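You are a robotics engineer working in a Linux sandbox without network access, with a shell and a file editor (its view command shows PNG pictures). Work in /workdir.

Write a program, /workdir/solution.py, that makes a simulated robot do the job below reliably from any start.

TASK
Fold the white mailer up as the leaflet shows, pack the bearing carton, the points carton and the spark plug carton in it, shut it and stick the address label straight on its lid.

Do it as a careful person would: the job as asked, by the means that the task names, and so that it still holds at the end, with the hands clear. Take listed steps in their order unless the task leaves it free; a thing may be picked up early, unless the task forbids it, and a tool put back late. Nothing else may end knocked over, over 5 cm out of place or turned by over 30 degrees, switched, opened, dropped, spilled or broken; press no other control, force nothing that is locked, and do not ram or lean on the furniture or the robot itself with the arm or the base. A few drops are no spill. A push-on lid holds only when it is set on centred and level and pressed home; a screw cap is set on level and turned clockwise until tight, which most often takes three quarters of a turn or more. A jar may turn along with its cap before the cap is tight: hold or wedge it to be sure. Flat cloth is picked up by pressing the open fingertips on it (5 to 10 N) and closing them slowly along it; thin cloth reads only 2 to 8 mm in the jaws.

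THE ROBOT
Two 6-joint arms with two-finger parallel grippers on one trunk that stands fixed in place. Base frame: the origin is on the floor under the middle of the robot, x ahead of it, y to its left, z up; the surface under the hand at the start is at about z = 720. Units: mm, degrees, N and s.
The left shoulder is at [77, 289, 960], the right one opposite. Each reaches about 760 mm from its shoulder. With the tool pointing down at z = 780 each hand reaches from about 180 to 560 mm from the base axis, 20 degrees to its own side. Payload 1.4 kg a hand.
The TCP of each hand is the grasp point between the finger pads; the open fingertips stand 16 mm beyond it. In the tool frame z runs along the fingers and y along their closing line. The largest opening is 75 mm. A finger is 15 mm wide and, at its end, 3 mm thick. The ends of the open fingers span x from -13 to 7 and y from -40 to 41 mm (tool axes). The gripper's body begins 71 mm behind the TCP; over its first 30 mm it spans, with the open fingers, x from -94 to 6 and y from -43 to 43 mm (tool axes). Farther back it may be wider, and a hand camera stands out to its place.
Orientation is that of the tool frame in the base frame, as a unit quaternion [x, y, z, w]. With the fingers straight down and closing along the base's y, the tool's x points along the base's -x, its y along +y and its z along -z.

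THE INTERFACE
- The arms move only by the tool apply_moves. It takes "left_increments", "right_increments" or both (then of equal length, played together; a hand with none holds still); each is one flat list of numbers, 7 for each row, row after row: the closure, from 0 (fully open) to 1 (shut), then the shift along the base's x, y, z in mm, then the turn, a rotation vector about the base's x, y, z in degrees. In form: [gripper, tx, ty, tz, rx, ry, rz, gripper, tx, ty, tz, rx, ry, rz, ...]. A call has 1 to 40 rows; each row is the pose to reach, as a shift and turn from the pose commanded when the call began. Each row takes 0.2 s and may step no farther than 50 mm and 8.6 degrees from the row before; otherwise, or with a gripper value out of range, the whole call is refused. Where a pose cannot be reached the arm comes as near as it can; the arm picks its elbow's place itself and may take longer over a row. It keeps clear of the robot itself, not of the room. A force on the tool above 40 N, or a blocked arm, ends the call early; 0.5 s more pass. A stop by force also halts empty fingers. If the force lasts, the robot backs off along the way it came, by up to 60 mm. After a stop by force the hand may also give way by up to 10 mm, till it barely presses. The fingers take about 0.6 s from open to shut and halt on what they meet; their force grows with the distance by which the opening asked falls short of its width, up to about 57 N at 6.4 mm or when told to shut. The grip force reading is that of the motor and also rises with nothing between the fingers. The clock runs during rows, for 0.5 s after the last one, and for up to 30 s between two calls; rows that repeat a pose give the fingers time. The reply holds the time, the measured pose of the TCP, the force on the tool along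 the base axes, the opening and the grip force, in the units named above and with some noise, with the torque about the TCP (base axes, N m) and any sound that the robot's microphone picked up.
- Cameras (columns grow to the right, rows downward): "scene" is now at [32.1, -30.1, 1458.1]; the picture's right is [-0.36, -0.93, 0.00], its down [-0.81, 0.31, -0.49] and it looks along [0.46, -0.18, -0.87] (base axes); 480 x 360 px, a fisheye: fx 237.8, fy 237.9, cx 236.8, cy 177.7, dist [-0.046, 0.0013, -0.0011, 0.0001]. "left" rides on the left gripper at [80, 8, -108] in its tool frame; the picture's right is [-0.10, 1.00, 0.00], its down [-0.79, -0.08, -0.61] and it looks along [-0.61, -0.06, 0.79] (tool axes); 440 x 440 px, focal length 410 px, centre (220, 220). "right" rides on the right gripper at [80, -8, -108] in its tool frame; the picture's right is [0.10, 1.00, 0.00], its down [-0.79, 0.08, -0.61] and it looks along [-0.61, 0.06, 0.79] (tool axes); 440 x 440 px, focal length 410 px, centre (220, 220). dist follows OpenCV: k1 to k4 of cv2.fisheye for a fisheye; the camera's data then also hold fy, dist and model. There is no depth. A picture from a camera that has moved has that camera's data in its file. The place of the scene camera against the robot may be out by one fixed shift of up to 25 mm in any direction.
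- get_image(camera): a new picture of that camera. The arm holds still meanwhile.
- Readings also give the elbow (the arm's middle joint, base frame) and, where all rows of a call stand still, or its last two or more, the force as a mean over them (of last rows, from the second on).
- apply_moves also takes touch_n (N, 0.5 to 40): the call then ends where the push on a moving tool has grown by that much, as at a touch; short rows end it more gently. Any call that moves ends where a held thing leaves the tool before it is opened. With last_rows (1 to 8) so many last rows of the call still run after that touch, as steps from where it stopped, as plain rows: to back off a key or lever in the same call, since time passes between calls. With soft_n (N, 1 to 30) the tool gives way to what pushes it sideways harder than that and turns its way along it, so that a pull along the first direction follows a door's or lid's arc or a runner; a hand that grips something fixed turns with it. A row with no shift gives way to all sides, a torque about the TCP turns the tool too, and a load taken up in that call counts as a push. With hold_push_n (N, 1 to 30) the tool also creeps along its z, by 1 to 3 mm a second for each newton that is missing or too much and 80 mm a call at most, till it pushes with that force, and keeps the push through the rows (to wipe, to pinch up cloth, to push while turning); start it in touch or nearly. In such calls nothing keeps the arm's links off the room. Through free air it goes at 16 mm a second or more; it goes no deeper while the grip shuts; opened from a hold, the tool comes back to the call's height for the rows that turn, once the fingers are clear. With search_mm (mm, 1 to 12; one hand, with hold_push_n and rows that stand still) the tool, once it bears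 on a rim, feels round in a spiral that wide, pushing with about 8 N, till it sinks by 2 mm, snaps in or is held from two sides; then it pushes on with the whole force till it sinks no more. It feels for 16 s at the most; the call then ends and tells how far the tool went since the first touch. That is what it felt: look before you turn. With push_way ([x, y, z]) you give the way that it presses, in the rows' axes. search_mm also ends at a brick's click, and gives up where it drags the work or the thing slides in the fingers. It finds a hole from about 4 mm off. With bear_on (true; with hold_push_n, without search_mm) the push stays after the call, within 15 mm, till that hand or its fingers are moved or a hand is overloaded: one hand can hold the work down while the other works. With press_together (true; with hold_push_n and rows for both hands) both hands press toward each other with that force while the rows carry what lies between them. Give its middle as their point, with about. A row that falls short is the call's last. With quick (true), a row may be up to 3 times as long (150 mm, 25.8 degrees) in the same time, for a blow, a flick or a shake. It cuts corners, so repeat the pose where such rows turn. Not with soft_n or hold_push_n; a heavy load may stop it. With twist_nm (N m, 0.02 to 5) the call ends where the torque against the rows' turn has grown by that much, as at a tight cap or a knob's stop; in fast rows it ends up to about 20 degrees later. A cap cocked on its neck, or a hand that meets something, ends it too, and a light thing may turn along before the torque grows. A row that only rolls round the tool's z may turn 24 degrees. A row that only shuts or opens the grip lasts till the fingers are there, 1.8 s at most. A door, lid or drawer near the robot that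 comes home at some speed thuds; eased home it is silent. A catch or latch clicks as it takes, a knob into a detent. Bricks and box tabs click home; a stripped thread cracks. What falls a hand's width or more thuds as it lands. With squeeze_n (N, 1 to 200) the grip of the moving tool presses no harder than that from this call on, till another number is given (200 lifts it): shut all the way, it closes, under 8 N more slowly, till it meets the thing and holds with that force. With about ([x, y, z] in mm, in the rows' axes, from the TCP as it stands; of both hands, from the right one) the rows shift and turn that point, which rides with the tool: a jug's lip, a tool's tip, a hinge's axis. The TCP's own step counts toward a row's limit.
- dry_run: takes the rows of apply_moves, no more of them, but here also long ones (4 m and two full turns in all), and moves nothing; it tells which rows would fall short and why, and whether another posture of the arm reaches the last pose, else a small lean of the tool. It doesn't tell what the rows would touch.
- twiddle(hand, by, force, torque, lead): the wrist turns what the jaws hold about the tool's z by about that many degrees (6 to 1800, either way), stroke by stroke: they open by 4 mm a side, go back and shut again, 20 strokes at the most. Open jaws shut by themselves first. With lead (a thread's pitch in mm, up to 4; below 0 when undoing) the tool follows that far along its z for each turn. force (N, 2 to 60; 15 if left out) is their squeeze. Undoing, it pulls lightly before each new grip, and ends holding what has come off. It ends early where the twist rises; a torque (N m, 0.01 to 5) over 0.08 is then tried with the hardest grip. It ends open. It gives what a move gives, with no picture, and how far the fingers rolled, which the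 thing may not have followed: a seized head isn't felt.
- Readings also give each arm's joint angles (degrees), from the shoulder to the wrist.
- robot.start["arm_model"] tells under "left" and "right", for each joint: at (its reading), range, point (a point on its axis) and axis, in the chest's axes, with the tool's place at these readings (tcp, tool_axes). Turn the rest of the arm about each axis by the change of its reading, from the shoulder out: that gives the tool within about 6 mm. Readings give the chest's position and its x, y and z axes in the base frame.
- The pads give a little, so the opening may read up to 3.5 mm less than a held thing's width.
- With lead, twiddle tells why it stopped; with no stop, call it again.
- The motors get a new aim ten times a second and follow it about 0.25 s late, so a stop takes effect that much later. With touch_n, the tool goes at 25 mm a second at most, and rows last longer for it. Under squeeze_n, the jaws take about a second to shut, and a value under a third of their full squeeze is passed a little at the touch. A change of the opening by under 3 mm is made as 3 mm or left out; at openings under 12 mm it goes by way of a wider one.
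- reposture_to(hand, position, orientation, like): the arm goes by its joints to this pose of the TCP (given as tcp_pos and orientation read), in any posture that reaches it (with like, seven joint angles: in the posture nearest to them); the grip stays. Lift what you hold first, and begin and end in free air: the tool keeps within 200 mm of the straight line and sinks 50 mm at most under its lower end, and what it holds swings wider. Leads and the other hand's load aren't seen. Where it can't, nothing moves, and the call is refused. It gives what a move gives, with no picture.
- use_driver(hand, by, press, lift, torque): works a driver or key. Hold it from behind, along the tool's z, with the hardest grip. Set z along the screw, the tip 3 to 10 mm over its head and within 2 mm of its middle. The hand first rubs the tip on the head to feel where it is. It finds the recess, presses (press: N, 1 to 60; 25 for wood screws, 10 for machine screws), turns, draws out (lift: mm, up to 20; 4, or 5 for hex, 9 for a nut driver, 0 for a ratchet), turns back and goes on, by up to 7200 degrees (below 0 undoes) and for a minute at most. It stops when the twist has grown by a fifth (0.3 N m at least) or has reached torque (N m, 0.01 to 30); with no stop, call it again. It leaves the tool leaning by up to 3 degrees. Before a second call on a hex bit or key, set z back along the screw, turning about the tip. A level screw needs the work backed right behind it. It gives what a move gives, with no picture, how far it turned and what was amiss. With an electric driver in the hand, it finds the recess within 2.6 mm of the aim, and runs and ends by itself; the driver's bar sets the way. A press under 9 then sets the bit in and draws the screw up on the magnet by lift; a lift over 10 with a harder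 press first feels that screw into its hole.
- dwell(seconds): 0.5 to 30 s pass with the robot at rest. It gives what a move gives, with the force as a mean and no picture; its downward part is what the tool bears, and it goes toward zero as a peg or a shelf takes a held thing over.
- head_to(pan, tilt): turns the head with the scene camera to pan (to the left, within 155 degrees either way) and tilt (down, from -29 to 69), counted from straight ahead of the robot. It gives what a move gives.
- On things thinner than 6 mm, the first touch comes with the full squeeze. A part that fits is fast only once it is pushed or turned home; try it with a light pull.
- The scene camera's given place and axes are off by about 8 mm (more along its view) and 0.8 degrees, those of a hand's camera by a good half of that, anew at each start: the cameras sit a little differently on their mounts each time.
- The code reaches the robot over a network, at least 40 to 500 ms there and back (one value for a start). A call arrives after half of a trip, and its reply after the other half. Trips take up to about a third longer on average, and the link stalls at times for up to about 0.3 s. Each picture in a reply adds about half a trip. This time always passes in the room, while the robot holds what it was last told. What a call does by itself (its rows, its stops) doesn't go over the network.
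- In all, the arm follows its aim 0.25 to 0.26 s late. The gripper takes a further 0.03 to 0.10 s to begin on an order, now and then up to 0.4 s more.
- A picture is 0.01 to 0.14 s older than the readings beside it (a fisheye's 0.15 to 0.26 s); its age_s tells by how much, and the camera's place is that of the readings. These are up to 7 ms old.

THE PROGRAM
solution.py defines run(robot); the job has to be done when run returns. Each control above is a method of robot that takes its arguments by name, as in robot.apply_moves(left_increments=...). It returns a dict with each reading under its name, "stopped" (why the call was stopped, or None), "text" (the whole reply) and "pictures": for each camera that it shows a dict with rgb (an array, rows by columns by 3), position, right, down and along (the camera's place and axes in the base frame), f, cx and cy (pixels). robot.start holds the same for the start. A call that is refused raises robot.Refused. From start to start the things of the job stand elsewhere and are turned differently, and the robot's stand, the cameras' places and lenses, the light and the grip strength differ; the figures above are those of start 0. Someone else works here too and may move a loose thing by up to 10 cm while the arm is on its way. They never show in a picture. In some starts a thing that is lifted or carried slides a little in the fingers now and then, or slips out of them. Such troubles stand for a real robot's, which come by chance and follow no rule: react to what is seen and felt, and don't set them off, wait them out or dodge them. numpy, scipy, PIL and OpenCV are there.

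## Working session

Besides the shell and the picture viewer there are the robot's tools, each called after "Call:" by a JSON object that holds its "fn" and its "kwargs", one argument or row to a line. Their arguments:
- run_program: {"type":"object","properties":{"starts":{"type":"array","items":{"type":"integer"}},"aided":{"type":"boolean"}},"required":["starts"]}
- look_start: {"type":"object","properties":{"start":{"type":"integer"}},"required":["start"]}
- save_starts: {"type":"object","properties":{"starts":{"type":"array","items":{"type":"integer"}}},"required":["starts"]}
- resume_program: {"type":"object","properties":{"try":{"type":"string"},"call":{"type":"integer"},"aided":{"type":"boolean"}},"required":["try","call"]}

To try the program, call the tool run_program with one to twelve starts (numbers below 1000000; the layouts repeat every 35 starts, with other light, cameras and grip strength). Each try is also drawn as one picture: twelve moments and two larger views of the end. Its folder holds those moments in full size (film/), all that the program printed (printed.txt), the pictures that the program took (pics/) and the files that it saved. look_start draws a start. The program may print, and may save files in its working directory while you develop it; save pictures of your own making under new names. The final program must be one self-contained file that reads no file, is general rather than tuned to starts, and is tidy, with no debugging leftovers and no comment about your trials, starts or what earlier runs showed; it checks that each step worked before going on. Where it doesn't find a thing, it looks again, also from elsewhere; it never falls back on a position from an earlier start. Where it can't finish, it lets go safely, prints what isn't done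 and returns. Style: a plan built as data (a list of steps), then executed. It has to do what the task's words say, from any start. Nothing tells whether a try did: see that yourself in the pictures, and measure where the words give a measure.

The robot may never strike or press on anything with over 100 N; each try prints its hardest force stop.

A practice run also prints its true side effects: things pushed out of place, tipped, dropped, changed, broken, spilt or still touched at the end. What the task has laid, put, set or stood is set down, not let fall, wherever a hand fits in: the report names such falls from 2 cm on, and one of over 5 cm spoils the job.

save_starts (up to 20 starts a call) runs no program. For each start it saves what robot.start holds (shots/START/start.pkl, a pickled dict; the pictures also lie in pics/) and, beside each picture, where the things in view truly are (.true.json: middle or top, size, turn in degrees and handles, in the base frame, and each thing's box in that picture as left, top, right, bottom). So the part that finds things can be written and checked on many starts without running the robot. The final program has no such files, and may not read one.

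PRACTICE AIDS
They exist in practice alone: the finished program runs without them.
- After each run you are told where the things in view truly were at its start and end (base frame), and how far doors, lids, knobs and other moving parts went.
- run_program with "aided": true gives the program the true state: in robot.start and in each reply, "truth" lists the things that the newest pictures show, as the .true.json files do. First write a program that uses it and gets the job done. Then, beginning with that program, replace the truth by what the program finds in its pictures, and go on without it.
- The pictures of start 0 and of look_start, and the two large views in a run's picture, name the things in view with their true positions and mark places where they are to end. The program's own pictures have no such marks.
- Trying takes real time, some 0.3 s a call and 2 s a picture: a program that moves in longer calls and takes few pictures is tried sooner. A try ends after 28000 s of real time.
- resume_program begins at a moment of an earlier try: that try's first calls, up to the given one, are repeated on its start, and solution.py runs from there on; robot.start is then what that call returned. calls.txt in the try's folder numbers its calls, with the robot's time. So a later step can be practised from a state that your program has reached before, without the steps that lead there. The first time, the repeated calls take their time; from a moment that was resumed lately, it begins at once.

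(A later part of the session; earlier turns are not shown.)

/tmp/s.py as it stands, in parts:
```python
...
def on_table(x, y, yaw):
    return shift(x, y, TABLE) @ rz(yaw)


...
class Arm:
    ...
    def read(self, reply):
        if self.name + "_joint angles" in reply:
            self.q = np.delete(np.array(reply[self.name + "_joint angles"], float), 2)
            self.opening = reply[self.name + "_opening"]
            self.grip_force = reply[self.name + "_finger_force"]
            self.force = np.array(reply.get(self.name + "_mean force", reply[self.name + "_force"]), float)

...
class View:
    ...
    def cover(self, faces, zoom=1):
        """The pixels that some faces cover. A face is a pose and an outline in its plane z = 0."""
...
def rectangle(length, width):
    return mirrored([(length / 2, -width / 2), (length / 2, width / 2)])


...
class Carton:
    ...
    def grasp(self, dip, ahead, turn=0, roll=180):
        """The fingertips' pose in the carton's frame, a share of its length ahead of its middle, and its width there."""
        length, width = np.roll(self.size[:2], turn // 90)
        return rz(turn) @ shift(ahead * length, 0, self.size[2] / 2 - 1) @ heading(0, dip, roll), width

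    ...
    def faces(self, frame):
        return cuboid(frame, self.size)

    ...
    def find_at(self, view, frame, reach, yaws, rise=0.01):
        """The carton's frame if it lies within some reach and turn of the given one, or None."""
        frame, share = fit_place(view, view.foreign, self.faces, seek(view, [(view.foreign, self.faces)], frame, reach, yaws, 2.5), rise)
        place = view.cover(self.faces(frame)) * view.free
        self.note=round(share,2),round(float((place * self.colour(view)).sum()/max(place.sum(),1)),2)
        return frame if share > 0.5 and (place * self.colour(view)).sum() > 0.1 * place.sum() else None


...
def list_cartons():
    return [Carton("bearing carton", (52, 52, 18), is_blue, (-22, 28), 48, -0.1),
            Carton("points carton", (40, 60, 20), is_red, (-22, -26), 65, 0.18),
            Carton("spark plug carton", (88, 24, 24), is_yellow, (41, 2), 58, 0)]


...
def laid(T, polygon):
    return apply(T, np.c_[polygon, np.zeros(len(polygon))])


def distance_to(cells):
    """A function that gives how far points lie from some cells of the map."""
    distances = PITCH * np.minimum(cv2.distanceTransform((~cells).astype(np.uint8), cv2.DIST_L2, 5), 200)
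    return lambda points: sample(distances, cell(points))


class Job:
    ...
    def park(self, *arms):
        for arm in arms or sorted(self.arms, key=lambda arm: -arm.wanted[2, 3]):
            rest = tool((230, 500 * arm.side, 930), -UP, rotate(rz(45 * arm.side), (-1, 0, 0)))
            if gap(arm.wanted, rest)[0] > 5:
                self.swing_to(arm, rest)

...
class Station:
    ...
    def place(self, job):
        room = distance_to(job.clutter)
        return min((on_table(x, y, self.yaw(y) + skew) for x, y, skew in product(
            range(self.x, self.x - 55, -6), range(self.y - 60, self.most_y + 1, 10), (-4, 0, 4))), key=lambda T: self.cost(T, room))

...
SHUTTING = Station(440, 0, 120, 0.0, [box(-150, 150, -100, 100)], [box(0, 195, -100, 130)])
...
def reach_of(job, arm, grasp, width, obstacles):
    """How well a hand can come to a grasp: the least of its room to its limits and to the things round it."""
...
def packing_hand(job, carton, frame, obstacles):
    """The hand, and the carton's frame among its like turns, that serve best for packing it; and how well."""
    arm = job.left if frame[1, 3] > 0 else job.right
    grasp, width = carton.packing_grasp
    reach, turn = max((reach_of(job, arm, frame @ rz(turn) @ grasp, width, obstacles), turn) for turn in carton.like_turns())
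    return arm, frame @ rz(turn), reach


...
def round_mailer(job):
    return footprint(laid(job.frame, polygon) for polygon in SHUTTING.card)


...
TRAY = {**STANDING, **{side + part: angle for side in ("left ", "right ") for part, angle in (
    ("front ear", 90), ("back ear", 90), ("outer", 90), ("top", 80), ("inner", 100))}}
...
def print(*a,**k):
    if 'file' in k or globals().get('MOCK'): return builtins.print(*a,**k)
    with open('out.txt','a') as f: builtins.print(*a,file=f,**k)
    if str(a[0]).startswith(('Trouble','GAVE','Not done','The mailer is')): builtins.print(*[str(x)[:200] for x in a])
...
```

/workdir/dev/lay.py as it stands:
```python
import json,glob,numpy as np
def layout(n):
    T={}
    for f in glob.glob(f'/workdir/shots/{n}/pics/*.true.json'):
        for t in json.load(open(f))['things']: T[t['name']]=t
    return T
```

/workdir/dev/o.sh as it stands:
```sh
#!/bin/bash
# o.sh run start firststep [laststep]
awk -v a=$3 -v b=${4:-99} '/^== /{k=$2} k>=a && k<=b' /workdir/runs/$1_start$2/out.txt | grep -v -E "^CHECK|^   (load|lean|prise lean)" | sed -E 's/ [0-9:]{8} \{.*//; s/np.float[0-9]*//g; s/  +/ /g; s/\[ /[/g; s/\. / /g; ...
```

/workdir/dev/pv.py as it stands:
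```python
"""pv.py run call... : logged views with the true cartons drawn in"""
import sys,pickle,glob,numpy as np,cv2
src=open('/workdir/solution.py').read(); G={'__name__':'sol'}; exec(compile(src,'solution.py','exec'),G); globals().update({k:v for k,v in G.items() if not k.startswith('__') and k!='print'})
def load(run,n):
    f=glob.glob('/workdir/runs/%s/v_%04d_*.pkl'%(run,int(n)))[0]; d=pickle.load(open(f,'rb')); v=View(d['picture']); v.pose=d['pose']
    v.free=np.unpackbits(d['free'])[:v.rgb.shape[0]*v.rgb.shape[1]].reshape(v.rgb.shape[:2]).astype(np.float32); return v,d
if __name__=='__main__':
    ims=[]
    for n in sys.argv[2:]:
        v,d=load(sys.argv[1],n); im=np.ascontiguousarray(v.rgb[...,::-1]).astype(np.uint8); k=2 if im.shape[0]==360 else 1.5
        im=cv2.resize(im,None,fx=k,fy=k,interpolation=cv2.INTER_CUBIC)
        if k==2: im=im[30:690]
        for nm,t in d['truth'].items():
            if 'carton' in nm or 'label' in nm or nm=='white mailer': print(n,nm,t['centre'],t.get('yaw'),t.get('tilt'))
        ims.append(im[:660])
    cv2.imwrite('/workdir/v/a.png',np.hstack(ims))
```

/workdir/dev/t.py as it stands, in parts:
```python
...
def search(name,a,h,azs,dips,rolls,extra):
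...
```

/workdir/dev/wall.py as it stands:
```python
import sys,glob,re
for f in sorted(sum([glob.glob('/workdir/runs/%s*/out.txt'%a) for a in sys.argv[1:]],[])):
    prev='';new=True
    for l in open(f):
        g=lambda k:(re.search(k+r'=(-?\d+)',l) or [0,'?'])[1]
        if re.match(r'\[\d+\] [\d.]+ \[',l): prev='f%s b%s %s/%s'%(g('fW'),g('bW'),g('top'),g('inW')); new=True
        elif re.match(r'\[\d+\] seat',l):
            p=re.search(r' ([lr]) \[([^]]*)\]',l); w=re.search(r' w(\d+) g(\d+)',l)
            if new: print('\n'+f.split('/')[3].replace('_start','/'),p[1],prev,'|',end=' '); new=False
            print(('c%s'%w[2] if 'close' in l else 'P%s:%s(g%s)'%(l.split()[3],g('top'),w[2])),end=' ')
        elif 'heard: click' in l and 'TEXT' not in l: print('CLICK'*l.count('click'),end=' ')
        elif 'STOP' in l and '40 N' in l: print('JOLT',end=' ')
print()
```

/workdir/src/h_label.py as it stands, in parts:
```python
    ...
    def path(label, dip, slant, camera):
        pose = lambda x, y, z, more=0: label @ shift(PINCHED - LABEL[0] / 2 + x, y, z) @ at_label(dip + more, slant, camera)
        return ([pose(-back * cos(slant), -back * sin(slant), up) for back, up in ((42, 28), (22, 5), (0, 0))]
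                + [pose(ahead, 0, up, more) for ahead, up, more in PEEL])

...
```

```bash
cd /workdir; python3 - <<'E'
import re,glob
for f in sorted(glob.glob('runs/*/out.txt')):
    n=int(f.split('/')[1][:3])
    if n<96: continue
    s=open(f).read()
    for key in ("front wall's edge",):
        m=re.search(r"== \d+ lift the %s(.*?)(\n== |\Z)"%key,s,re.S)
        if not m: continue
        L=[re.sub(r'\s+',' ',l)[:75] for l in m.group(1).splitlines() if re.search('caught|prised|STOP|Trouble',l)]
        print(f.split('/')[1],' || '.join(re.sub(r'^\[\d+\] |LinW.*|Trouble as I tried to lift the front wall.s edge','',l) for l in L)[:330])
E
diff <(sed -n 1,62p /tmp/src_before_*/f_fold.py) <(sed -n 1,62p src/f_fold.py) | head; ls /tmp/src* -d; ls runs/103_start28
```

```text
097_start10  [363] STOP stopped in row 1 (left hand): the force on the tool passed its  || : a move was cut short: sto
097_start13 caught l [-50.3 -89.4 1.4] F[ 0.5 -3.2 26. ] w62 g24  || prised l [-51.8 -90.9 19.1] F[-0.2 -0.9 27.1] w57 g25 fW=30 
097_start15 caught l [-49.8 -85.1 3.5] F[-0.3 -4. 27.3] w66 g26  || prised l [-48. -89.7 21.1] F[-0.1 -2. 28.8] w57 g25 fW=30 
097_start2 caught l [-51.3 -91.1 -1.1] F[ 0.9 -2.1 24.1] w57 g25  || prised l [-50.4 -89.5 15.2] F[ 0.3 -0.4 25.3] w56 g24 fW=30 
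097_start5 caught l [-45.3 -86. 2.7] F[ 0.9 -2.3 25.8] w63 g25  || prised l [-45.6 -88.5 18.7] F[ 0.3 0.2 27.8] w56 g26 fW=30 
098_start1 caught l [-47.8 -89.7 1.1] F[ 0.2 -2.4 25.3] w64 g24  || prised l [-47.1 -91.5 18.4] F[-0.1 -1.1 27.9] w56 g25 fW=30 
098_start12 caught l [-47.7 -91.3 1.1] F[ 1.1 -1.7 25.4] w60 g26  || prised l [-49.4 -90.3 17.6] F[ 0.3 -0.9 27.3] w57 g25 fW=30 
098_start13 caught l [-50.2 -90. 0.7] F[ 1. -3.3 26.1] w62 g24  ||  [367] STOP stopped in row 5 (left hand): the force on the tool passed its  || prised l [-44.8 -78.3 2.9] F[-0.7 1.8 22.4] w0 g32 fW=0  || : the edge slipped from the || caught l [-46.5 -90.5 0.6] F[ 1. -2.6 28.9] w61 g28  || prised l [-45.5 -90.1 18.1] F[ 0.3 -1.4 29. ] w57
098_start15 caught l [-48.2 -84.2 4.7] F[-0.3 -3.2 27.7] w66 g25  || prised l [-46.3 -88.8 20.7] F[-0.1 -1.5 29.5] w57 g26 fW=31 
098_start16 caught l [-46.8 -87.3 3.8] F[ 0. -3.1 28. ] w61 g27  || prised l [-45.7 -87.8 18.6] F[-0.5 -0.3 28.6] w57 g29 fW=30 
098_start2 caught l [-50.5 -92.2 -0.9] F[ 0.6 -1.4 25.1] w57 g25  || prised l [-50.5 -90.6 14.8] F[ 0.2 -0.7 25.8] w56 g26 fW=30 
098_start22 caught l [-50.8 -91. 1.6] F[ 1.3 -2.3 26.7] w56 g24  || prised l [-48.7 -88.2 17.9] F[ 0.1 0. 27.5] w56 g27 fW=31 
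098_start4 caught l [-48.7 -92.2 1.9] F[ 1. -1.6 26.1] w57 g29  || prised l [-48.3 -92.2 19. ] F[ 0.4 -0.7 27. ] w53 g27 fW=32 
098_start5 caught l [-46.2 -89.5 1.8] F[ 0.7 -1.9 26.4] w58 g26  || prised l [-47.4 -89.1 18.8] F[-0.2 -0.3 26.9] w56 g25 fW=31 
098_start7 caught l [-48.9 -88.2 3. ] F[-0. -1.7 27.4] w64 g26  ||  [277] STOP stopped in row 16 (left hand): the force on the tool passed its || prised l [-40.7 -77.4 4.9] F[-0.5 1.6 25.3] w0 g17 fW=0  || : the edge slipped from the || caught l [-45.9 -86.8 2.5] F[-0.6 -3.9 29.7] w65 g31  || prised l [-44.7 -89.7 20.2] F[ 0.3 -1.6 30.7] w
098_start9 caught l [-47. -88.6 3.5] F[ 0.1 -4.2 27.6] w64 g25  || prised l [-38.6 -67.7 5.4] F[-0.7 2.5 24.6] w0 g0 fW=0  || : the edge slipped from the || caught l [-46.1 -90.3 4. ] F[ 0.9 -3.2 27.1] w58 g31  || prised l [-46.7 -91.7 21.1] F[-0.1 -1.2 29.2] w56 g29 fW=30 
103_start10 caught l [-47.3 -91.8 2.2] F[ 0.9 -1.6 26.6] w57 g24  || prised l [-47.6 -88.7 18.2] F[ 0.4 0.1 27.2] w56 g25 fW=30 
103_start22 caught l [-50.5 -87. 2.2] F[ 0.6 -1.9 26.2] w58 g28  || prised l [-50.8 -89.2 18.1] F[-0.4 -0.3 27.6] w56 g26 fW=30 
103_start23 caught l [-46.9 -88.9 2.6] F[ 0.7 -2.8 27.2] w57 g28  || prised l [-46.7 -89.5 18.7] F[ 0.4 -0.9 28.3] w56 g27 fW=30 
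103_start24 caught l [-49.9 -87.6 4. ] F[ 0.1 -3.6 27.9] w65 g25  || prised l [-28.8 -67.3 6. ] F[-0.5 2.1 25. ] w0 g45 fW=0  || : the edge slipped from the || caught l [-49.5 -87.5 4. ] F[-0.7 -3.4 27.9] w64 g26  || prised l [-47.4 -91.1 21.4] F[-0.9 -1.6 29.3] w57 g26 fW=30 
103_start26 caught l [-49.9 -87. 3.2] F[-0.4 -3.7 27.4] w65 g24  || prised l [-47.9 -91.5 20.4] F[-0.8 -1.6 28.8] w57 g25 fW=30 
103_start28 caught l [-50.8 -87.3 3.3] F[-0.4 -3.4 26.5] w64 g26  ||  [317] STOP stopped in row 17 (left hand): the force on the tool passed its || prised l [-42.2 -73.5 4.4] F[-0.8 1.7 25.4] w0 g0 fW=0  || : the edge slipped from the || caught l [-49.2 -88.8 2.5] F[-0.6 -3.1 29.4] w60 g33  || prised l [-48.9 -91. 19.7] F[-0.4 -2. 30.1] w56
103_start29 caught l [-47.6 -88.2 3.4] F[ 0.5 -3.2 27.7] w60 g27  || prised l [-48. -90.7 20.4] F[-0.5 -1.2 28.9] w56 g27 fW=30 
103_start30 caught l [-48.6 -86.5 3.4] F[ 0.9 -2.5 26.9] w61 g26  || prised l [-49.1 -90.4 21. ] F[-0.5 -1.1 28.7] w56 g29 fW=31 
103_start31 caught l [-48.8 -88.6 4.6] F[-1.3 -3.1 28.9] w64 g30  || prised l [-47.3 -92.9 22.1] F[-1.3 -1.7 30.4] w56 g26 fW=30 
103_start32 caught l [-48.6 -84.4 4.1] F[ 0.5 -2.8 27.4] w65 g28  || prised l [-48.4 -89.8 20.6] F[-0.2 -0.5 28.7] w56 g26 fW=30 
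103_start33 caught l [-48.4 -88.5 3.1] F[ 0.4 -3.6 27.4] w64 g27  || prised l [-43.9 -71.9 5. ] F[-1.4 2.7 23.8] w0 g0 fW=0  || : the edge slipped from the || caught l [-49.4 -90. 3.5] F[-0.6 -2.3 27. ] w60 g27  || prised l [-49. -92. 20.3] F[-0.6 -1.2 28.4] w56 g27 fW=31 
103_start34 caught l [-47. -96.2 1.6] F[ 0.9 -2.2 26.3] w57 g28  || prised l [-48.8 -93.3 17.6] F[ 0.4 -0.9 27.1] w56 g27 fW=31 
104_start10 caught l [-46.4 -91.6 2.5] F[-0.7 -2.5 22.4] w61 g14  || prised l [-43.7 -72.4 5. ] F[-0.4 2.2 12.7] w0 g11 fW=0  || : the edge slipped from the || caught l [-45.8 -92.4 2.9] F[-1.2 -2.3 21.1] w59 g16  || prised l [-44.2 -78.1 4.6] F[-0.4 1.7 11.9] w0 g42 fW=0  || : the edge slipped from the || caught l [-45.4 -97.6 4. ] F[-1.8 
104_start11 caught l [-46.1 -88.9 3.2] F[-2.3 -3.3 22. ] w65 g14  || prised l [-46.5 -90. 19.7] F[-1.6 -1.6 20.9] w57 g15 fW=30 
104_start19 caught l [-46.3 -90.6 3.3] F[-2.3 -5.8 21.5] w72 g16  || prised l [-42. -65.5 6.5] F[-1.4 2.7 14.6] w0 g40 fW=0  || : the edge slipped from the || caught l [-45.9 -88.1 4. ] F[-1.8 -3. 21.3] w66 g16  || prised l [-45.9 -88.6 20.4] F[-1.9 -0.9 20.4] w56 g20 fW=31 
104_start22 caught l [-47.2 -88.7 2.9] F[-1.2 -2.5 21. ] w64 g12  || prised l [-42.6 -70.8 4.9] F[-0.6 2. 13. ] w0 g44 fW=0  || : the edge slipped from the || caught l [-46.6 -91.5 3. ] F[-1.5 -2.9 21.6] w59 g16  || prised l [-46.2 -88.7 18.9] F[-1.4 -0.9 19.5] w57 g17 fW=30 
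104_start23 caught l [-43.5 -88.1 4.4] F[-1.1 -3.3 22.7] w63 g15  || prised l [-43.1 -71.7 6.8] F[-0.4 1.8 13.4] w0 g0 fW=0  || : the edge slipped from the || caught l [-45.6 -90.9 4.4] F[-1.7 -3.3 23.1] w59 g17  || prised l [-45.8 -88.7 19.9] F[-1.2 -1. 20.1] w57 g16 fW=29 
104_start26 caught l [-47.4 -88.4 3.8] F[-2.4 -3.7 22.5] w64 g15  || prised l [-47.2 -89.8 19.9] F[-2.1 -1.5 20.3] w57 g16 fW=30 
104_start28 caught l [-47.8 -88.3 3.8] F[-2.2 -3.7 21.3] w64 g15  || prised l [-46.9 -89.2 20.3] F[-2. -1.8 20.1] w56 g16 fW=30 
104_start29 caught l [-45. -88.5 4.6] F[-2. -3.2 22.1] w64 g12  || prised l [-41.2 -71.3 6.1] F[-1. 1.6 14.6] w0 g12 fW=0  || : the edge slipped from the || caught l [-46.3 -89.9 4.8] F[-1.6 -2.6 23.2] w59 g17  || prised l [-41.7 -73.9 6.1] F[-0.9 1.4 14.5] w0 g44 fW=0  || : the edge slipped from the || caught l [-45.2 -96.4 5.8] F[-2. -3.8
104_start31 caught l [-45.6 -87.4 5.7] F[-2.5 -3.3 22.9] w64 g15  || prised l [-39.6 -76.9 7. ] F[-1. 1.9 14.3] w0 g36 fW=5  || : the edge slipped from the || caught l [-45.5 -88.4 5.4] F[-2.7 -3.5 23.4] w66 g16  || prised l [-44.5 -90. 21.9] F[-2.5 -1.7 20.9] w56 g18 fW=37 
104_start32 caught l [-46.7 -88.2 4.6] F[-2. -2.6 21.7] w64 g15  || prised l [-45.8 -88.9 20.4] F[-1.6 -0.9 20.2] w57 g16 fW=30 
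/tmp/src_before_1738
calls.txt
ck_s0.pkl
ck_s1.pkl
ck_s2.pkl
ck_s3.pkl
ck_s4.pkl
ck_s5.pkl
ck_s6.pkl
film
film.png
log.txt
map_238.png
map_5.png
map_69.png
moves.txt
out.txt
pics
printed.txt
s_327_trouble_scene.png
s_328_trouble_left.png
s_329_trouble_right.png
s_440_trouble_scene.png
s_441_trouble_left.png
s_442_trouble_right.png
s_473_trouble_scene.png
s_474_trouble_left.png
s_475_trouble_right.png
s_506_trouble_scene.png
s_507_trouble_left.png
s_508_trouble_right.png
s_520_failed_scene.png
s_521_failed_left.png
s_522_failed_right.png
solution.py
v_0005_scene.pkl
v_0008_left.pkl
v_0011_left.pkl
v_0014_left.pkl
v_0017_left.pkl
v_0020_left.pkl
v_0023_left.pkl
v_0026_left.pkl
v_0029_left.pkl
v_0032_left.pkl
v_0035_scene.pkl
v_0038_right.pkl
v_0041_right.pkl
v_0044_right.pkl
v_0047_right.pkl
v_0050_right.pkl
v_0053_right.pkl
v_0056_right.pkl
v_0059_right.pkl
v_0062_right.pkl
v_0066_scene.pkl
v_0069_scene.pkl
v_0090_scene.pkl
v_0110_scene.pkl
v_0131_scene.pkl
v_0151_scene.pkl
v_0172_scene.pkl
v_0190_scene.pkl
v_0193_left.pkl
v_0196_left.pkl
v_0199_left.pkl
v_0202_left.pkl
v_0205_left.pkl
v_0208_left.pkl
v_0211_left.pkl
v_0214_scene.pkl
v_0217_right.pkl
v_0220_right.pkl
v_0223_right.pkl
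v_0226_right.pkl
v_0229_right.pkl
v_0232_right.pkl
v_0235_right.pkl
v_0238_scene.pkl
v_0241_scene.pkl
v_0243_right.pkl
v_0265_scene.pkl
v_0268_scene.pkl
v_0271_scene.pkl
v_0273_left.pkl
v_0295_scene.pkl
v_0298_scene.pkl
v_0301_scene.pkl
v_0303_left.pkl
v_0341_scene.pkl
v_0344_scene.pkl
v_0346_left.pkl
v_0368_scene.pkl
v_0371_scene.pkl
v_0383_scene.pkl
v_0386_left.pkl
v_0419_scene.pkl
v_0422_scene.pkl
v_0424_left.pkl
v_0455_scene.pkl
v_0457_left.pkl
v_0488_scene.pkl
v_0490_left.pkl
```

```bash
cd /workdir; diff <(sed -n '/^def prise(/,/^def hold_down/p' runs/103_start28/solution.py) <(sed -n '/^def prise(/,/^def hold_down/p' runs/104_start28/solution.py); for r in 103 104; do for k in "right wall's edge" "left wall's edge" "left wing's edge"; do python3 - "$r" "$k" <<'E'
import re,glob,sys
out=[]
for f in sorted(glob.glob('runs/%s_*/out.txt'%sys.argv[1])):
    m=re.search(r"== \d+ lift the %s(.*?)(\n== |\Z)"%sys.argv[2],open(f).read(),re.S)
    if m: out.append(f.split('start')[1].split('/')[0]+':'+'>'.join(re.findall(r"(?:caught|prised).*?\] w(\d+ g\d+)",m.group(1))).replace(' ','')+('STOP' if 'STOP' in m.group(1) else ''))
print(sys.argv[1:],*out)
E
done; done
```

```text
6c6
<     def leaning(lean, a, span=None, height=0):
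---
>     def leaning(lean, a, span=None, height=0, out=0):
8c8
<         return (hinge @ shift(-behind, along, CARD / 2 + height + 5 * abs(sin(lean)))
---
>         return (hinge @ shift(out - behind, along, CARD / 2 + height + 5 * abs(sin(lean)))
14c14
<     press, squeeze = between(abs(lean), ((0, 30, 28), (20, 22, 17), (38, 19, 15)))
---
>     press, squeeze = between(abs(lean), ((20, 22, 17), (38, 19, 15)))
25a26,27
>     press = min(press, MOST_GIVE / np.linalg.norm(arm.softness() @ rotate(job.frame, unit(push(1, 0)[:3]) * (arm.side, 1, 1))))
>     print('   prise press',round(press,1),lean)
37c39
<     job.move(arm, SLACK, pose(angle * 0.75, span, 12), pose(angle / 3, span, 60), speed=50)
---
>     job.move(arm, SLACK, pose(angle * 0.75, span, 12, 3), pose(angle / 2, span, 28, 10), pose(angle / 3, span, 60, 14), speed=50)
49c51
<     prise(job, arm, "front", 61, -45, (0,), -1, 33)
---
>     prise(job, arm, "front", 61, -45, (20,), -1, 33)
['103', "right wall's edge"] 10:64g14>54g15 22:64g14>54g14 23:64g14>54g15 24:64g13>54g16 26:64g13>54g16 28:64g14>54g16 29:64g11>55g11 30:64g11>54g11 31:64g15>54g13 32:64g16>54g16 33:60g11>54g15 34:64g14>55g16
['103', "left wall's edge"] 10:58g15>54g14 22:61g12>53g10 23:64g15>54g15 24:64g12>55g12 26:64g14>54g16 28:66g15>54g15 29:64g13>54g15 30:64g12>54g16 31:64g13>60g16 32:64g17>54g17 33:64g13>54g15 34:64g14>54g16
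['103', "left wing's edge"] 10:51g10>47g13 22:54g10>47g16 23:56g10>47g13 24:54g9>48g10 26:56g11>48g13 28:57g11>49g16>45g19STOP 29:51g9>47g13 30:53g10>47g11 31:57g10>47g9 32:56g10>48g12 33:55g10>48g10 34:50g17>47g17STOP
['104', "right wall's edge"] 10:64g13>54g15 11:64g14>55g14 19:64g14>55g15 22:57g13>54g13 23:64g16>54g16 26:64g14>54g16 28:64g14>54g14 29:64g16>55g12 31:61g15>59g11 32:64g14>55g13
['104', "left wall's edge"] 10:58g15>54g14 11:64g14>55g14 19:64g14>55g14 22:64g13>54g15 23:64g15>54g14 26:64g14>55g14 28:64g14>54g16 29:64g13>54g15 31:66g12>54g14 32:64g17>54g14
['104', "left wing's edge"] 11:54g13>47g15 19:53g12>47g13 22:50g10>47g10 23:50g14>46g10 26:58g10>48g10 28:58g10>48g12 31:54g11>48g10 32:58g10>46g13
```

```bash
cd /workdir; grep -h "set down\|close look" runs/104_*/out.txt | sed -E 's/np.float64//g; s/array//; s/ +/ /g' | cut -c1-110 | awk '{printf "%s%s", $0, (/set down/?"\n":" ")}' | sed -E 's/close look \[[0-9]+\] //g; s/ carton//g; s/hid 0.08//g' | cut -c1-250 | head -70
```

```text
 bearing (([ 1.2, -1.4, 2.1]), (-5.4)) ((0.92), 0.5)   set down [0.9 0.2 2.8]
 points (([-0.4, -0.1, 1.1]), (0.3)) ((0.98), 0.54)   set down [-2.7 -0.4 1.7]
 spark plug (([-6.6, -2.9, 3.1]), (-0.3)) ((0.9), 0.66)   set down [ 0.1 -0.4 6.6]
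 bearing (([1.3, 3.5, 2.3]), (-1.9)) ((0.92), 0.54)   set down [2.1 0.8 5. ]
 bearing (([ 2. , -0.3, 0.5]), (6.1)) ((1.0), 0.68)   bearing (([-2.3, -4.4, 0.7]), (9.3)) ((1.0), 0.68)   set down [-2.7 1.4 1.1]
 points (([-4. , 2.5, 2.6]), (0.3)) ((0.98), 0.54) hid 1.08  set down [ 3.3 -1.7 3.4]
 points (([ 0.9, 1.1, -1. ]), (-0.6)) ((0.98), 0.51)   set down [-0.2 -0.6 3.8]
 spark plug (([-2.2, 1.2, 2.8]), (3.5)) ((1.0), 0.72)   set down [-3. 1.2 4.5]
 bearing (([4. , 2.3, 4.2]), (4.5)) ((1.0), 0.56)   set down [2.7 0.8 8.4]
 set down [2.4 1.7 8.2]
 points (([-2.7, 2.9, 1.6]), (1.1)) ((0.97), 0.61)   set down [-2.2 -0.5 4. ]
 bearing (([0.7, 1.1, 2.9]), (6.6)) ((1.0), 0.67)   set down [-1.7 -0.4 2.1]
 points (([-1.3, 3.1, 1.9]), (-5.9)) ((1.0), 0.42)   set down [-4.3 -1.3 1.5]
 spark plug (([-2.2, -3.8, 4.9]), (-4.2)) ((0.86), 0.73)   set down [-1.5 0.6 5.1]
 points (([-2.3, 1.5, 0.7]), (0.6)) ((1.0), 0.53)   set down [-1.4 1. 2.5]
 spark plug (([-3.4, -0.5, 3.4]), (3.0)) ((0.91), 0.63)   set down [1.1 0.9 4.1]
 bearing (([-4.1, -8.3, 1.2]), (-7.1)) ((1.0), 0.69)   set down [-3.1 2.7 -1.6]
 points (([-4.9, 4.9, 0.7]), (-1.6)) ((1.0), 0.41)   set down [-7. -2.1 -2. ]
 spark plug (([-3.6, -3.4, 1.5]), (0.7)) ((1.0), 0.73)   set down [-3.6 2.6 4.2]
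 bearing (([-2.7, 1.6, 4.6]), (-0.4)) ((0.95), 0.54)   set down [0.7 0.8 6.5]
 bearing (([3.1, 3.4, 3.9]), (-5.9)) ((0.95), 0.54)   bearing (([ 1.6, -0. , 2. ]), (-3.0)) ((1.0), 0.66)   set down [-0.6 1.3 4.6]
 points (([-1.5, 5.5, -0.5]), (0.2)) ((0.98), 0.53)   set down [-3.6 2.8 -3.2]
 points (([-7.8, -7.2, -0.2]), (0.6)) ((1.0), 0.49)   points (([-2.9, 0.4, 0.5]), (0.8)) ((1.0), 0.53)   set down [0.2 0. 6.8]
 points (([-4. , 1.2, 3.9]), (0.0)) ((0.98), 0.42) hid 0.21  set down [-1. -1.5 7. ]
 spark plug (([-0.8, -7.2, 2.5]), (1.8)) ((0.96), 0.73)   spark plug (([-1.5, -4.7, 4.1]), (1.5)) ((1.0), 0.73)   set down [-1.5 -0.1 4.4]
 bearing False (0.0, 0.0)   bearing (([-7.2, 0.6, 1.9]), (6.5)) ((0.92), 0.56)   set down [-0.8 -0.4 4.2]
 spark plug (([-8.1, -5.6, 4. ]), (-0.0)) ((0.97), 0.65)   set down [ 0.7 -0.3 5.5]
 bearing (([-2.1, -0.4, -0. ]), (1.0)) ((1.0), 0.69)   set down [-4. 3. 2.3]
 points (([-3.6, 4.5, 2.1]), (1.7)) ((1.0), 0.51) hid 0.81  points (([-2.8, 2.2, 2.1]), (-2.1)) ((0.98), 0.53)   set down [-4.1 -1. 3.6]
 points (([-2.9, 3.5, 1.7]), (-1.6)) ((1.0), 0.4)   set down [0.5 0.6 4.7]
 spark plug (([ 1.5, -1.6, -3. ]), (4.7)) ((0.88), 0.75)   spark plug (([-1.2, -3.1, 0.1]), (5.0)) ((0.71), 0.73)   set down [0.6 1.2 4.6]
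 bearing (([-4.4, 1.5, 0.4]), (4.1)) ((1.0), 0.69)   set down [0.3 0.9 4.3]
 points (([-2.3, 5.3, -0.3]), (0.4)) ((1.0), 0.5)   set down [-1.1 -2.8 5. ]
 spark plug (([-8.7, 2. , 4.6]), (-0.3)) ((0.98), 0.72)   set down [0.3 0.4 5.4]
 bearing (([5. , 3.3, 3.4]), (-7.7)) ((1.0), 0.54)   set down [ 1.8 -0.2 5. ]
 spark plug (([-5.5, -6.6, 9.5]), (-2.8)) ((0.98), 0.64)   set down [-0.8 0.4 9.8]
 set down [-0.9 0.6 9.5]
 spark plug (([-11.5, -5.1, 9.2]), (-0.3)) ((1.0), 0.62)   set down [-1. -0.4 11.7]
 set down [-1.8 0.9 11.5]
 spark plug (([-5.7, -4.7, 8.6]), (0.3)) ((0.97), 0.63)   set down [-0.2 -1.7 10. ]
 set down [-1.1 0.2 10.1]
 spark plug (([-7.4, -2.5, 0.9]), (1.1)) ((1.0), 0.65)   set down [-1.1 0.1 2.8]
 bearing (([-0.1, -1.5, 1.7]), (5.2)) ((0.98), 0.53)   set down [-2.2 -1.8 4.8]
 points (([-4.4, 0.9, 2.7]), (-0.4)) ((1.0), 0.59)   set down [-4.9 -0.1 3.8]
 bearing (([-1.7, -4.2, 3.1]), (2.6)) ((1.0), 0.68)   set down [-4.6 2. 2.3]
 points (([-6.2, 0.5, 1.1]), (-3.4)) ((1.0), 0.49)   set down [-2.4 -0.9 4.5]
 spark plug (([-0.4, -8.5, 3. ]), (-0.8)) ((1.0), 0.74)   set down [-6.3 4.4 5.5]
 bearing (([-2. , -6.3, 3.4]), (1.0)) ((0.98), 0.58)   set down [-2.3 -0.4 4.4]
 points (([0.3, 0.6, 1.2]), (-2.9)) ((1.0), 0.54)   set down [-2.7 -0.2 2.6]
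 bearing (([-0.6, -0.3, 1.4]), (6.9)) ((0.99), 0.71)   set down [-2.9 0.5 0.9]
 points (([-2.4, 1.7, -0.4]), (-1.0)) ((1.0), 0.42)   set down [-1.8 -1.9 -0.3]
 spark plug (([-6.1, 6.5, 3.6]), (1.2)) ((0.84), 0.73)   spark plug (([-9.9, -1.3, 6.6]), (2.8)) ((0.9), 0.68)   set down [-0.4 0.2 7.6]
 spark plug (([-7.8, -2.4, 4. ]), (2.1)) ((0.87), 0.73)   set down [-1.1 -1.1 4.1]
 spark plug (([-6.3, -0.1, 6.4]), (-2.8)) ((0.8), 0.63)   set down [-0. -0.2 8. ]
 set down [-1.6 0.5 7.1]
 spark plug (([-4.1, -2.2, 10.1]), (1.3)) ((0.85), 0.62)   set down [-4. -1.1 11.7]
 set down [-2.8 -0.5 10.9]
 spark plug (([-2.9, -1.5, 9.6]), (2.8)) ((0.86), 0.63)   set down [-3.7 -0.5 11.7]
 set down [-3.1 -0.4 11.1]
```

```bash
cd /workdir; for s in 23 11 26; do echo "#### $s"; W=200 dev/o.sh 104 $s 21 21 | cut -c1-170 | head -24; done;  echo; W=200 dev/o.sh 104 11 13 15 | cut -c1-170 | head -50
```

```text
#### 23
== 21 stick the label on
 label 35 [45, -1] -11.2 [13.2 -5.7 3.5] -8.0 0.24
Trouble as I tried to stick the label on: the label isn't where it was.
[1596] trouble l [-382.3 -62.7 192.3] F[0 1.5 0.1] w75 r [372.8 -259.8 102.1] F[-0 0.1 1.2] w75 | fW=89 LinW=100 LWtop=80 lid=92 RoutW=90 RWtop=90 tuck=88 | [448, -11, 72
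 label 35 [45, -1] -10.9 [14.2 -1.2 -1.1] -7.6 0.24
Trouble as I tried to stick the label on: the label isn't where it was.
[1623] trouble r [373.9 -249.9 103.6] F[1.4 0.6 -0.9] w75 | fW=89 RoutW=90 RWtop=90 tuck=88 | [448, -11, 721] yaw -82 tilt 0
 label 35 [45, -1] -10.9 [18.2 4.1 -3.6] -7.5 0.24
Trouble as I tried to stick the label on: the label isn't where it was.
[1650] trouble r [372.2 -251.5 103.1] F[1.4 0.7 -1.4] w75 | fW=89 RoutW=90 RWtop=90 tuck=88 | [448, -11, 721] yaw -82 tilt 0
GAVE UP stick the label on
[1664] failed | 
#### 11
== 21 stick the label on
Trouble as I tried to stick the label on: the label isn't found.
[1496] trouble | 
Trouble as I tried to stick the label on: the label isn't found.
[1539] trouble | 
Trouble as I tried to stick the label on: the label isn't found.
[1582] trouble | 
GAVE UP stick the label on
[1596] failed | 
#### 26
== 21 stick the label on
 label 30 [35, -1] 3.5 [-3.8 -1.4 1.7] 1.5 0.8
[1639] at label r [375.8 -43.2 75.5] F[0.4 -0.2 -0.1] w30 g0 
 white 0.04 10450.0
[1646] at [428 10] -90.3 share 0.93 lid=102/91 tuck=81/89
[1649] at [410 66] -84.8 share 0.94 lid=103/91 tuck=81/89
Trouble as I tried to stick the label on: the mailer has been moved.
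[1653] trouble l [-319.4 -49.9 191.3] F[-0.2 0.9 0.1] w75 r [73.5 -7 155.2] F[-0.7 1.5 -1.2] w0 | bW=91 fW=89 LWtop=82 lid=91 RinW=99 Rlidwing=103 RoutW=90 RWtop=80
Trouble as I tried to stick the label on: the label isn't found.
[1689] trouble | LWtop=82
Trouble as I tried to stick the label on: the label isn't found.
[1732] trouble | LWtop=82
GAVE UP stick the label on
[1746] failed | LWtop=82

== 13 pack the bearing carton
[870] at [394 158] -86.1 share 0.98 err [10.6 1.3 0.9] Lin=96/89 Ltop=79/90
[873] at [393 158] -85.9 share 0.98 err [10.4 1.4 1.1]
[898] at [440 1] -89.7 share 0.93 err [12.9 2.4 0.3]
 close look [905] bearing carton (array([2 , -0.3, 0.5]), (6.1)) ((1.0), 0.68) hid 0.08
 gripped 11 0.0 0.0
 gripped 14 0.0 0.0
 gripped 17 0.0 0.0
Trouble as I tried to pack the bearing carton: the bearing carton isn't in the fingers.
[929] trouble l [-395.7 -23.8 7.9] F[0.1 0.9 -1 ] w0 | bW=90 fW=90 LinW=89 Llidwing=0 LWtop=90 lid=0 tuck=0 | [427, -1, 721] yaw -90 tilt 0
[941] at [440 1] -89.7 share 0.93 err [12.9 2.5 0.3]
[941] at [440 1] -89.7 share 0.94 err [12.9 2.5 0.3]
 close look [947] bearing carton (array([-2.3, -4.4, 0.7]), (9.3)) ((1.0), 0.68) hid 0.08
 gripped 11 51.9 10.4
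[968] at [440 2] -89.7 share 0.92 err [13 2.6 0.3] Lin=96/89 Ltop=79/90
[971] at [440 2] -89.7 share 0.93 err [13.2 2.7 0.3]
 set down [-2.7 1.4 1.1]
[990] set l [-23.8 20.3 9.9] F[0.4 -0.1 -0.1] w59 g0 
[994] at [440 2] -89.8 share 0.97 err [13 2.6 0.2] Lin=96/89 Ltop=79/90
[994] at [440 2] -89.8 share 0.93 err [13 2.5 0.2] Lin=96/89 Ltop=79/90
== 14 pack the points carton
[997] at [440 2] -89.8 share 0.97 err [13.1 2.5 0.2]
 aside points carton [332.7 -310.7] 96 -> [360 -420] 140 right -4 60
 close look [1004] points carton (array([-4 , 2.5, 2.6]), (0.3)) ((0.98), 0.54) hid 1.08
 gripped 11 59.0 7.9
 gripped 14 58.5 13.3
 set down [3.3 -1.7 3.4]
 close look [1047] points carton (array([0.9, 1.1, -1 ]), (-0.6)) ((0.98), 0.51) hid 0.08
 gripped 11 58.8 11.8
[1068] at [440 1] -89.7 share 0.96 err [12.9 2.3 0.3] Lin=96/89 Ltop=78/90
[1071] at [441 2] -90.2 share 0.87 err [13.8 2.8 -0.2] Lin=96/89 Ltop=78/90
 set down [-0.2 -0.6 3.8]
[1087] set r [-22.5 -19 10.2] F[-0.1 0.3 0.9] w67 g0 
[1091] at [440 2] -89.8 share 0.96 err [13 2.7 0.2]
[1091] at [440 2] -89.8 share 0.94 err [13 2.7 0.2]
== 15 pack the spark plug carton
[1094] at [440 1] -89.7 share 0.92 err [13 2.5 0.3]
 close look [1100] spark plug carton (array([-2.2, 1.2, 2.8]), (3.5)) ((1.0), 0.72) hid 0.08
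 gripped 11 23.6 9.6
[1121] at [440 1] -89.8 share 0.93 err [13 2.5 0.2] Lin=96/89 Ltop=78/90
[1124] at [440 2] -89.5 share 0.86 err [12.8 3.3 0.5] Lin=96/89 Ltop=78/90
 set down [-3 1.2 4.5]
[1143] set l [38 -1.3 8 ] F[-0.8 -0.6 0.5] w31 g0 
[1147] at [440 2] -89.8 share 0.92 err [13 2.6 0.2] Lin=96/89 Ltop=78/90
[1147] at [440 2] -89.8 share 0.94 err [13 2.6 0.2] Lin=96/89 Ltop=77/90
```

```bash
cd /workdir; python3 - <<'E'
import pickle,glob
for s in (11,23):
    last=None
    for f in sorted(glob.glob(f'runs/104_start{s}/v_*.pkl')):
        t=pickle.load(open(f,'rb'))['truth'].get('address label')
        if t and (t['centre'],t['yaw'])!=last: print(s,prev[-16:] if last else '',f[-16:],t['centre'],t['yaw']); last=t['centre'],t['yaw']
        if t: prev=f
E
grep -n "^==\|aside\|tight\|close look\|Trouble" runs/104_start23/out.txt | sed -n '14,50p' | cut -c1-150; grep "at \[" runs/104_start31/out.txt | tail -3; grep -h -B1 "Trouble.*mailer has been moved" runs/*/out.txt | grep -c Trouble
```

```text
11  v_0005_scene.pkl [400.0, -284.0, 795.0] -87.0
11 v_1004_right.pkl v_1047_right.pkl [378.0, -290.0, 765.0] -85.0
23  v_0005_scene.pkl [352.0, -346.0, 795.0] -59.0
23 v_0976_right.pkl v_1017_right.pkl [305.0, -393.0, 720.0] -51.0
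133:== 10 roll the left wall over 18:00:37 {'apply_moves': 140, 'dwell': 45, 'get_image': 3} cpu 54
162:== 11 fold the right ears in 18:02:57 {'apply_moves': 99, 'dwell': 37, 'get_image': 2} cpu 57
175:== 12 roll the right wall over 18:05:44 {'apply_moves': 119, 'dwell': 39, 'get_image': 4} cpu 62
200:== 13 pack the bearing carton 18:08:07 {'apply_moves': 99, 'dwell': 39, 'get_image': 2} cpu 66
204:   aside bearing carton [318.6 374.6] 6 -> [380. 300.] -20 left 10 52
205:   close look [877] bearing carton (array([3.1, 3.4, 3.9]), np.float64(-5.9)) (np.float64(0.95), 0.54) hid 0.08
209:Trouble as I tried to pack the bearing carton: the bearing carton isn't in the fingers.
213:   close look [925] bearing carton (array([ 1.6, -0. ,  2. ]), np.float64(-3.0)) (np.float64(1.0), 0.66) hid 0.08
224:== 14 pack the points carton 18:10:36 {'apply_moves': 88, 'dwell': 45, 'get_image': 7} cpu 75
226:   aside points carton [ 249.1 -393. ] 61 -> [ 460. -440.] -20 right -2 40
227:   close look [976] points carton (array([-1.5,  5.5, -0.5]), np.float64(0.2)) (np.float64(0.98), 0.53) hid 0.08
233:   close look [1017] points carton (array([-7.8, -7.2, -0.2]), np.float64(0.6)) (np.float64(1.0), 0.49) hid 0.08
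239:Trouble as I tried to pack the points carton: the points carton isn't in the fingers.
243:   aside points carton [ 412.5 -166.1] -2 -> [ 500. -260.] -160 right 11 40
244:   close look [1081] points carton (array([-2.9,  0.4,  0.5]), np.float64(0.8)) (np.float64(1.0), 0.53) hid 0.08
248:   close look [1118] points carton (array([-4. ,  1.2,  3.9]), np.float64(0.0)) (np.float64(0.98), 0.42) hid 0.21
259:== 15 pack the spark plug carton 18:13:57 {'apply_moves': 126, 'dwell': 57, 'get_image': 8} cpu 86
261:   close look [1175] spark plug carton (array([-0.8, -7.2,  2.5]), np.float64(1.8)) (np.float64(0.96), 0.73) hid 0.08
266:Trouble as I tried to pack the spark plug carton: the spark plug carton isn't in the fingers.
270:   close look [1218] spark plug carton (array([-1.5, -4.7,  4.1]), np.float64(1.5)) (np.float64(1.0), 0.73) hid 0.08
281:== 16 fold the left wing in 18:15:25 {'apply_moves': 49, 'dwell': 27, 'get_image': 6} cpu 92
295:== 17 fold the right wing in 18:18:49 {'apply_moves': 137, 'dwell': 59, 'get_image': 6} cpu 93
309:== 18 fold the tuck in 18:22:12 {'apply_moves': 138, 'dwell': 58, 'get_image': 6} cpu 96
318:== 19 shut the lid 18:24:14 {'apply_moves': 84, 'dwell': 32, 'get_image': 3} cpu 98
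358:== 20 press the lid home 18:25:49 {'apply_moves': 81, 'dwell': 5, 'get_image': 6} cpu 100
365:== 21 stick the label on 18:26:22 {'apply_moves': 19, 'dwell': 11, 'get_image': 2} cpu 102
367:Trouble as I tried to stick the label on: the label isn't where it was.
370:Trouble as I tried to stick the label on: the label isn't where it was.
373:Trouble as I tried to stick the label on: the label isn't where it was.
[1532] at [436.  10.] -90.6 share 0.95  lid=72/91 Ltop=80/88 tuck=102/89
[1576] at [436.  11.] -90.6 share 0.95  Ltop=80/88 tuck=102/89
[1579] at [444. -62.] -106.3 share 0.59  Ltop=80/88 tuck=102/89
3
```

```bash
cd /workdir; python3 dev/wall.py 104 2>&1 | cut -c1-220; cat > /tmp/cart.py <<'E'
import sys; sys.argv=['x','24']
src=open('/workdir/dev/mock.py').read(); head,main=src.split('#MAIN'); exec(head)
setup=main.split("for n in eval('['+sys.argv[1]+']'):\n")[1].split("    job.park()")[0]
import textwrap
for n in range(35):
    exec(textwrap.dedent(setup)); job.park(); job.frame=SHUTTING.place(job); job.angles={**TRAY}; out=[]
    for carton in job.cartons:
        obstacles=job.obstacles(carton); p=packing_hand(job,carton,carton.frame,obstacles)[2]
        if distance_to(round_mailer(job))(laid(carton.frame,rectangle(*carton.size[:2]))).min()<14: continue
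        if p<8:
            b=max((reach_of(job,arm,carton.frame@g,w,obstacles),dip,w) for arm,turn,dip,roll,ahead in product(job.arms,range(0,360,90),(90,70,55,45),(0,180),(0,-0.25)) for g,w in [carton.grasp(dip,ahead,turn,roll)] if w<65)
            if b[0]<12 or p>3: out.append('%s %s pack %.0f aside %.0f dip %d'%(carton.name[:5],carton.frame[:2,3],p,b[0],b[1]))
    if out: print(n,*out,sep=' | ')
E
python3 /tmp/cart.py
```

```text
104/11 l f90 b88 97/64 | c8 c13 CLICKCLICK c16 P10:87(g0) P16:90(g0) 
104/11 r f90 b89 33/131 | c8 c18 c11 P10:56(g2) P16:58(g1) P21:70(g1) P25:70(g2) c28 P10:65(g1) P16:72(g2) CLICKCLICK P21:80(g3) 
104/19 l f89 b90 98/55 | c10 c17 c27 c10 c16 c28 P10:85(g10) P16:85(g10) P21:85(g12) P25:85(g13) c8 c18 c28 P10:75(g8) P16:75(g9) P21:74(g9) P25:74(g8) c8 c19 CLICKCLICK P10:83(g0) P16:90(g0) 
104/19 r f90 b90 98/61 | c12 c18 c29 CLICKCLICK c16 P10:89(g0) P16:90(g0) 
104/22 l f90 b90 50/118 | c20 c11 P10:58(g1) P16:65(g0) CLICKCLICK P21:82(g0) 
104/22 r f89 b90 98/52 | c11 c17 CLICKCLICK c12 P10:88(g0) P16:90(g1) 
104/23 l f90 b89 86/64 | c9 c16 c40 c15 CLICKCLICK P10:81(g5) P16:81(g5) 
104/23 r f90 b89 98/50 | c9 c16 c25 c10 CLICKCLICK P10:90(g0) P16:91(g0) 
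104/26 l f90 b90 98/58 | c14 c16 c26 c10 c16 c26 P10:69(g3) CLICKCLICK P16:82(g0) 
104/26 r f90 b90 72/92 | c8 c8 CLICKCLICK P10:80(g4) P16:82(g3) 
104/28 l f90 b89 ?/53 | c13 c16 c25 c8 c17 c26 P10:?(g8) P16:?(g9) P21:?(g8) P25:?(g9) c8 c16 c18 P10:?(g8) P16:?(g7) P21:?(g7) P25:?(g6) c20 P10:?(g4) P16:?(g4) P21:?(g3) P25:?(g4) c14 P10:?(g3) P16:?(g2) P21:?(g2) P25:
104/28 l f90 b88 78/91 | c9 c13 CLICKCLICK P10:81(g0) P16:91(g1) 
104/28 r f90 b89 93/70 | c9 c15 c15 CLICKCLICK P10:82(g0) P16:90(g0) 
104/31 l f90 b90 99/52 | c10 c15 c25 c7 c17 c28 P10:74(g6) P16:74(g6) P21:74(g5) P25:74(g6) c8 c25 CLICKCLICK P10:83(g0) P16:91(g0) 
104/31 r f90 b90 99/61 | c12 c16 c28 c10 c16 c25 P10:75(g1) P16:75(g0) P21:75(g1) P25:75(g0) c11 c17 c27 JOLT CLICKCLICK P10:82(g1) P16:84(g1) 
104/32 l f89 b88 96/59 | c7 c17 c25 c8 c17 c38 CLICKCLICK P10:81(g2) P16:87(g1) 
104/32 r f90 b89 98/63 | c11 c18 c27 CLICKCLICK c19 P10:82(g0) P16:90(g0) 
0 | spark [368. 302.] pack 5 aside 24 dip 90
5 | beari [378. 324.] pack 8 aside 21 dip 90
10 | spark [269. 331.] pack 6 aside 24 dip 70
11 | point [ 315. -310.] pack -14 aside 2 dip 45
15 | beari [687. 134.] pack -6 aside -4 dip 45
17 | beari [676. 241.] pack -11 aside -3 dip 45 | point [ 573. -191.] pack -12 aside 1 dip 55
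20 | point [ 258. -214.] pack 8 aside 21 dip 70
21 | point [ 482. -301.] pack 5 aside 21 dip 55
23 | point [ 249. -391.] pack -3 aside 2 dip 90
27 | point [ 340. -329.] pack 7 aside 20 dip 55 | spark [720. 284.] pack -66 aside -15 dip 55
31 | point [ 520. -200.] pack -9 aside 10 dip 90
```

```bash
cd /workdir; python3 - <<'E'
import sys; sys.path.insert(0,'dev')
from pv import *
ims=[]
for run,k in (('104_start30',0),('104_start34',1),('104_start19',0),('104_start32',-1)):
    n=re.findall(r'close look \[(\d+)\]',open(f'runs/{run}/out.txt').read())[k]; v,d=load(run,n)
    name=re.search(r'close look \[%s\] (.*? carton)'%n,open(f'runs/{run}/out.txt').read()).group(1)
    c=[c for c in list_cartons() if c.name==name][0]; t=d['truth'][name]; T=on_table(*t['centre'][:2],t['yaw'])
    print(run,n,name,t['size'],[(c.find_at(v,T,30,range(-24,25,6),r)-T)[:3,3].round(1) for r in (5,0.6,0.3,0.01)])
    s=c.find_at(v,T,30,range(-24,25,6),5)
    im=np.ascontiguousarray(v.rgb[...,::-1]).astype(np.uint8); f=np.dstack([np.uint8(255*v.foreign)]*3).copy()
    for I in (im,f):
        for cn in cv2.findContours(v.cover(c.faces(s)),cv2.RETR_EXTERNAL,cv2.CHAIN_APPROX_NONE)[0]: cv2.polylines(I,[cn],True,(0,0,255))
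    ims.append(np.vstack([im[::-1,::-1],f[::-1,::-1]]))
cv2.imwrite('v/a.png',np.hstack(ims))
E
```

```text
104_start30 75 spark plug carton [88.0, 24.0, 24.0] [array([-4.1, -5.4,  9.5]), array([-2.3, -0.8,  1.9]), array([-2.1, -0.1,  0.5]), array([-1.9,  0.3,  0. ])]
104_start34 145 spark plug carton [88.0, 24.0, 24.0] [array([-12.7,   0.9,   9.8]), array([-11.4,   0.7,   1.8]), array([-11.2,   0.7,   0.6]), array([-11. ,   0.8,   0. ])]
104_start19 76 bearing carton [52.0, 52.0, 18.0] [array([-6.1, -3.9,  4.3]), array([-5.5, -3.7,  2.5]), array([-5. , -3.4,  0.7]), array([-4.9, -3.4,  0. ])]
104_start32 1218 spark plug carton [88.0, 24.0, 24.0] [array([-6.4, -0.8,  4. ]), array([-4.2, -1.1,  1.6]), array([-3.3, -1.2,  0.6]), array([-2.6, -1.3,  0. ])]
```

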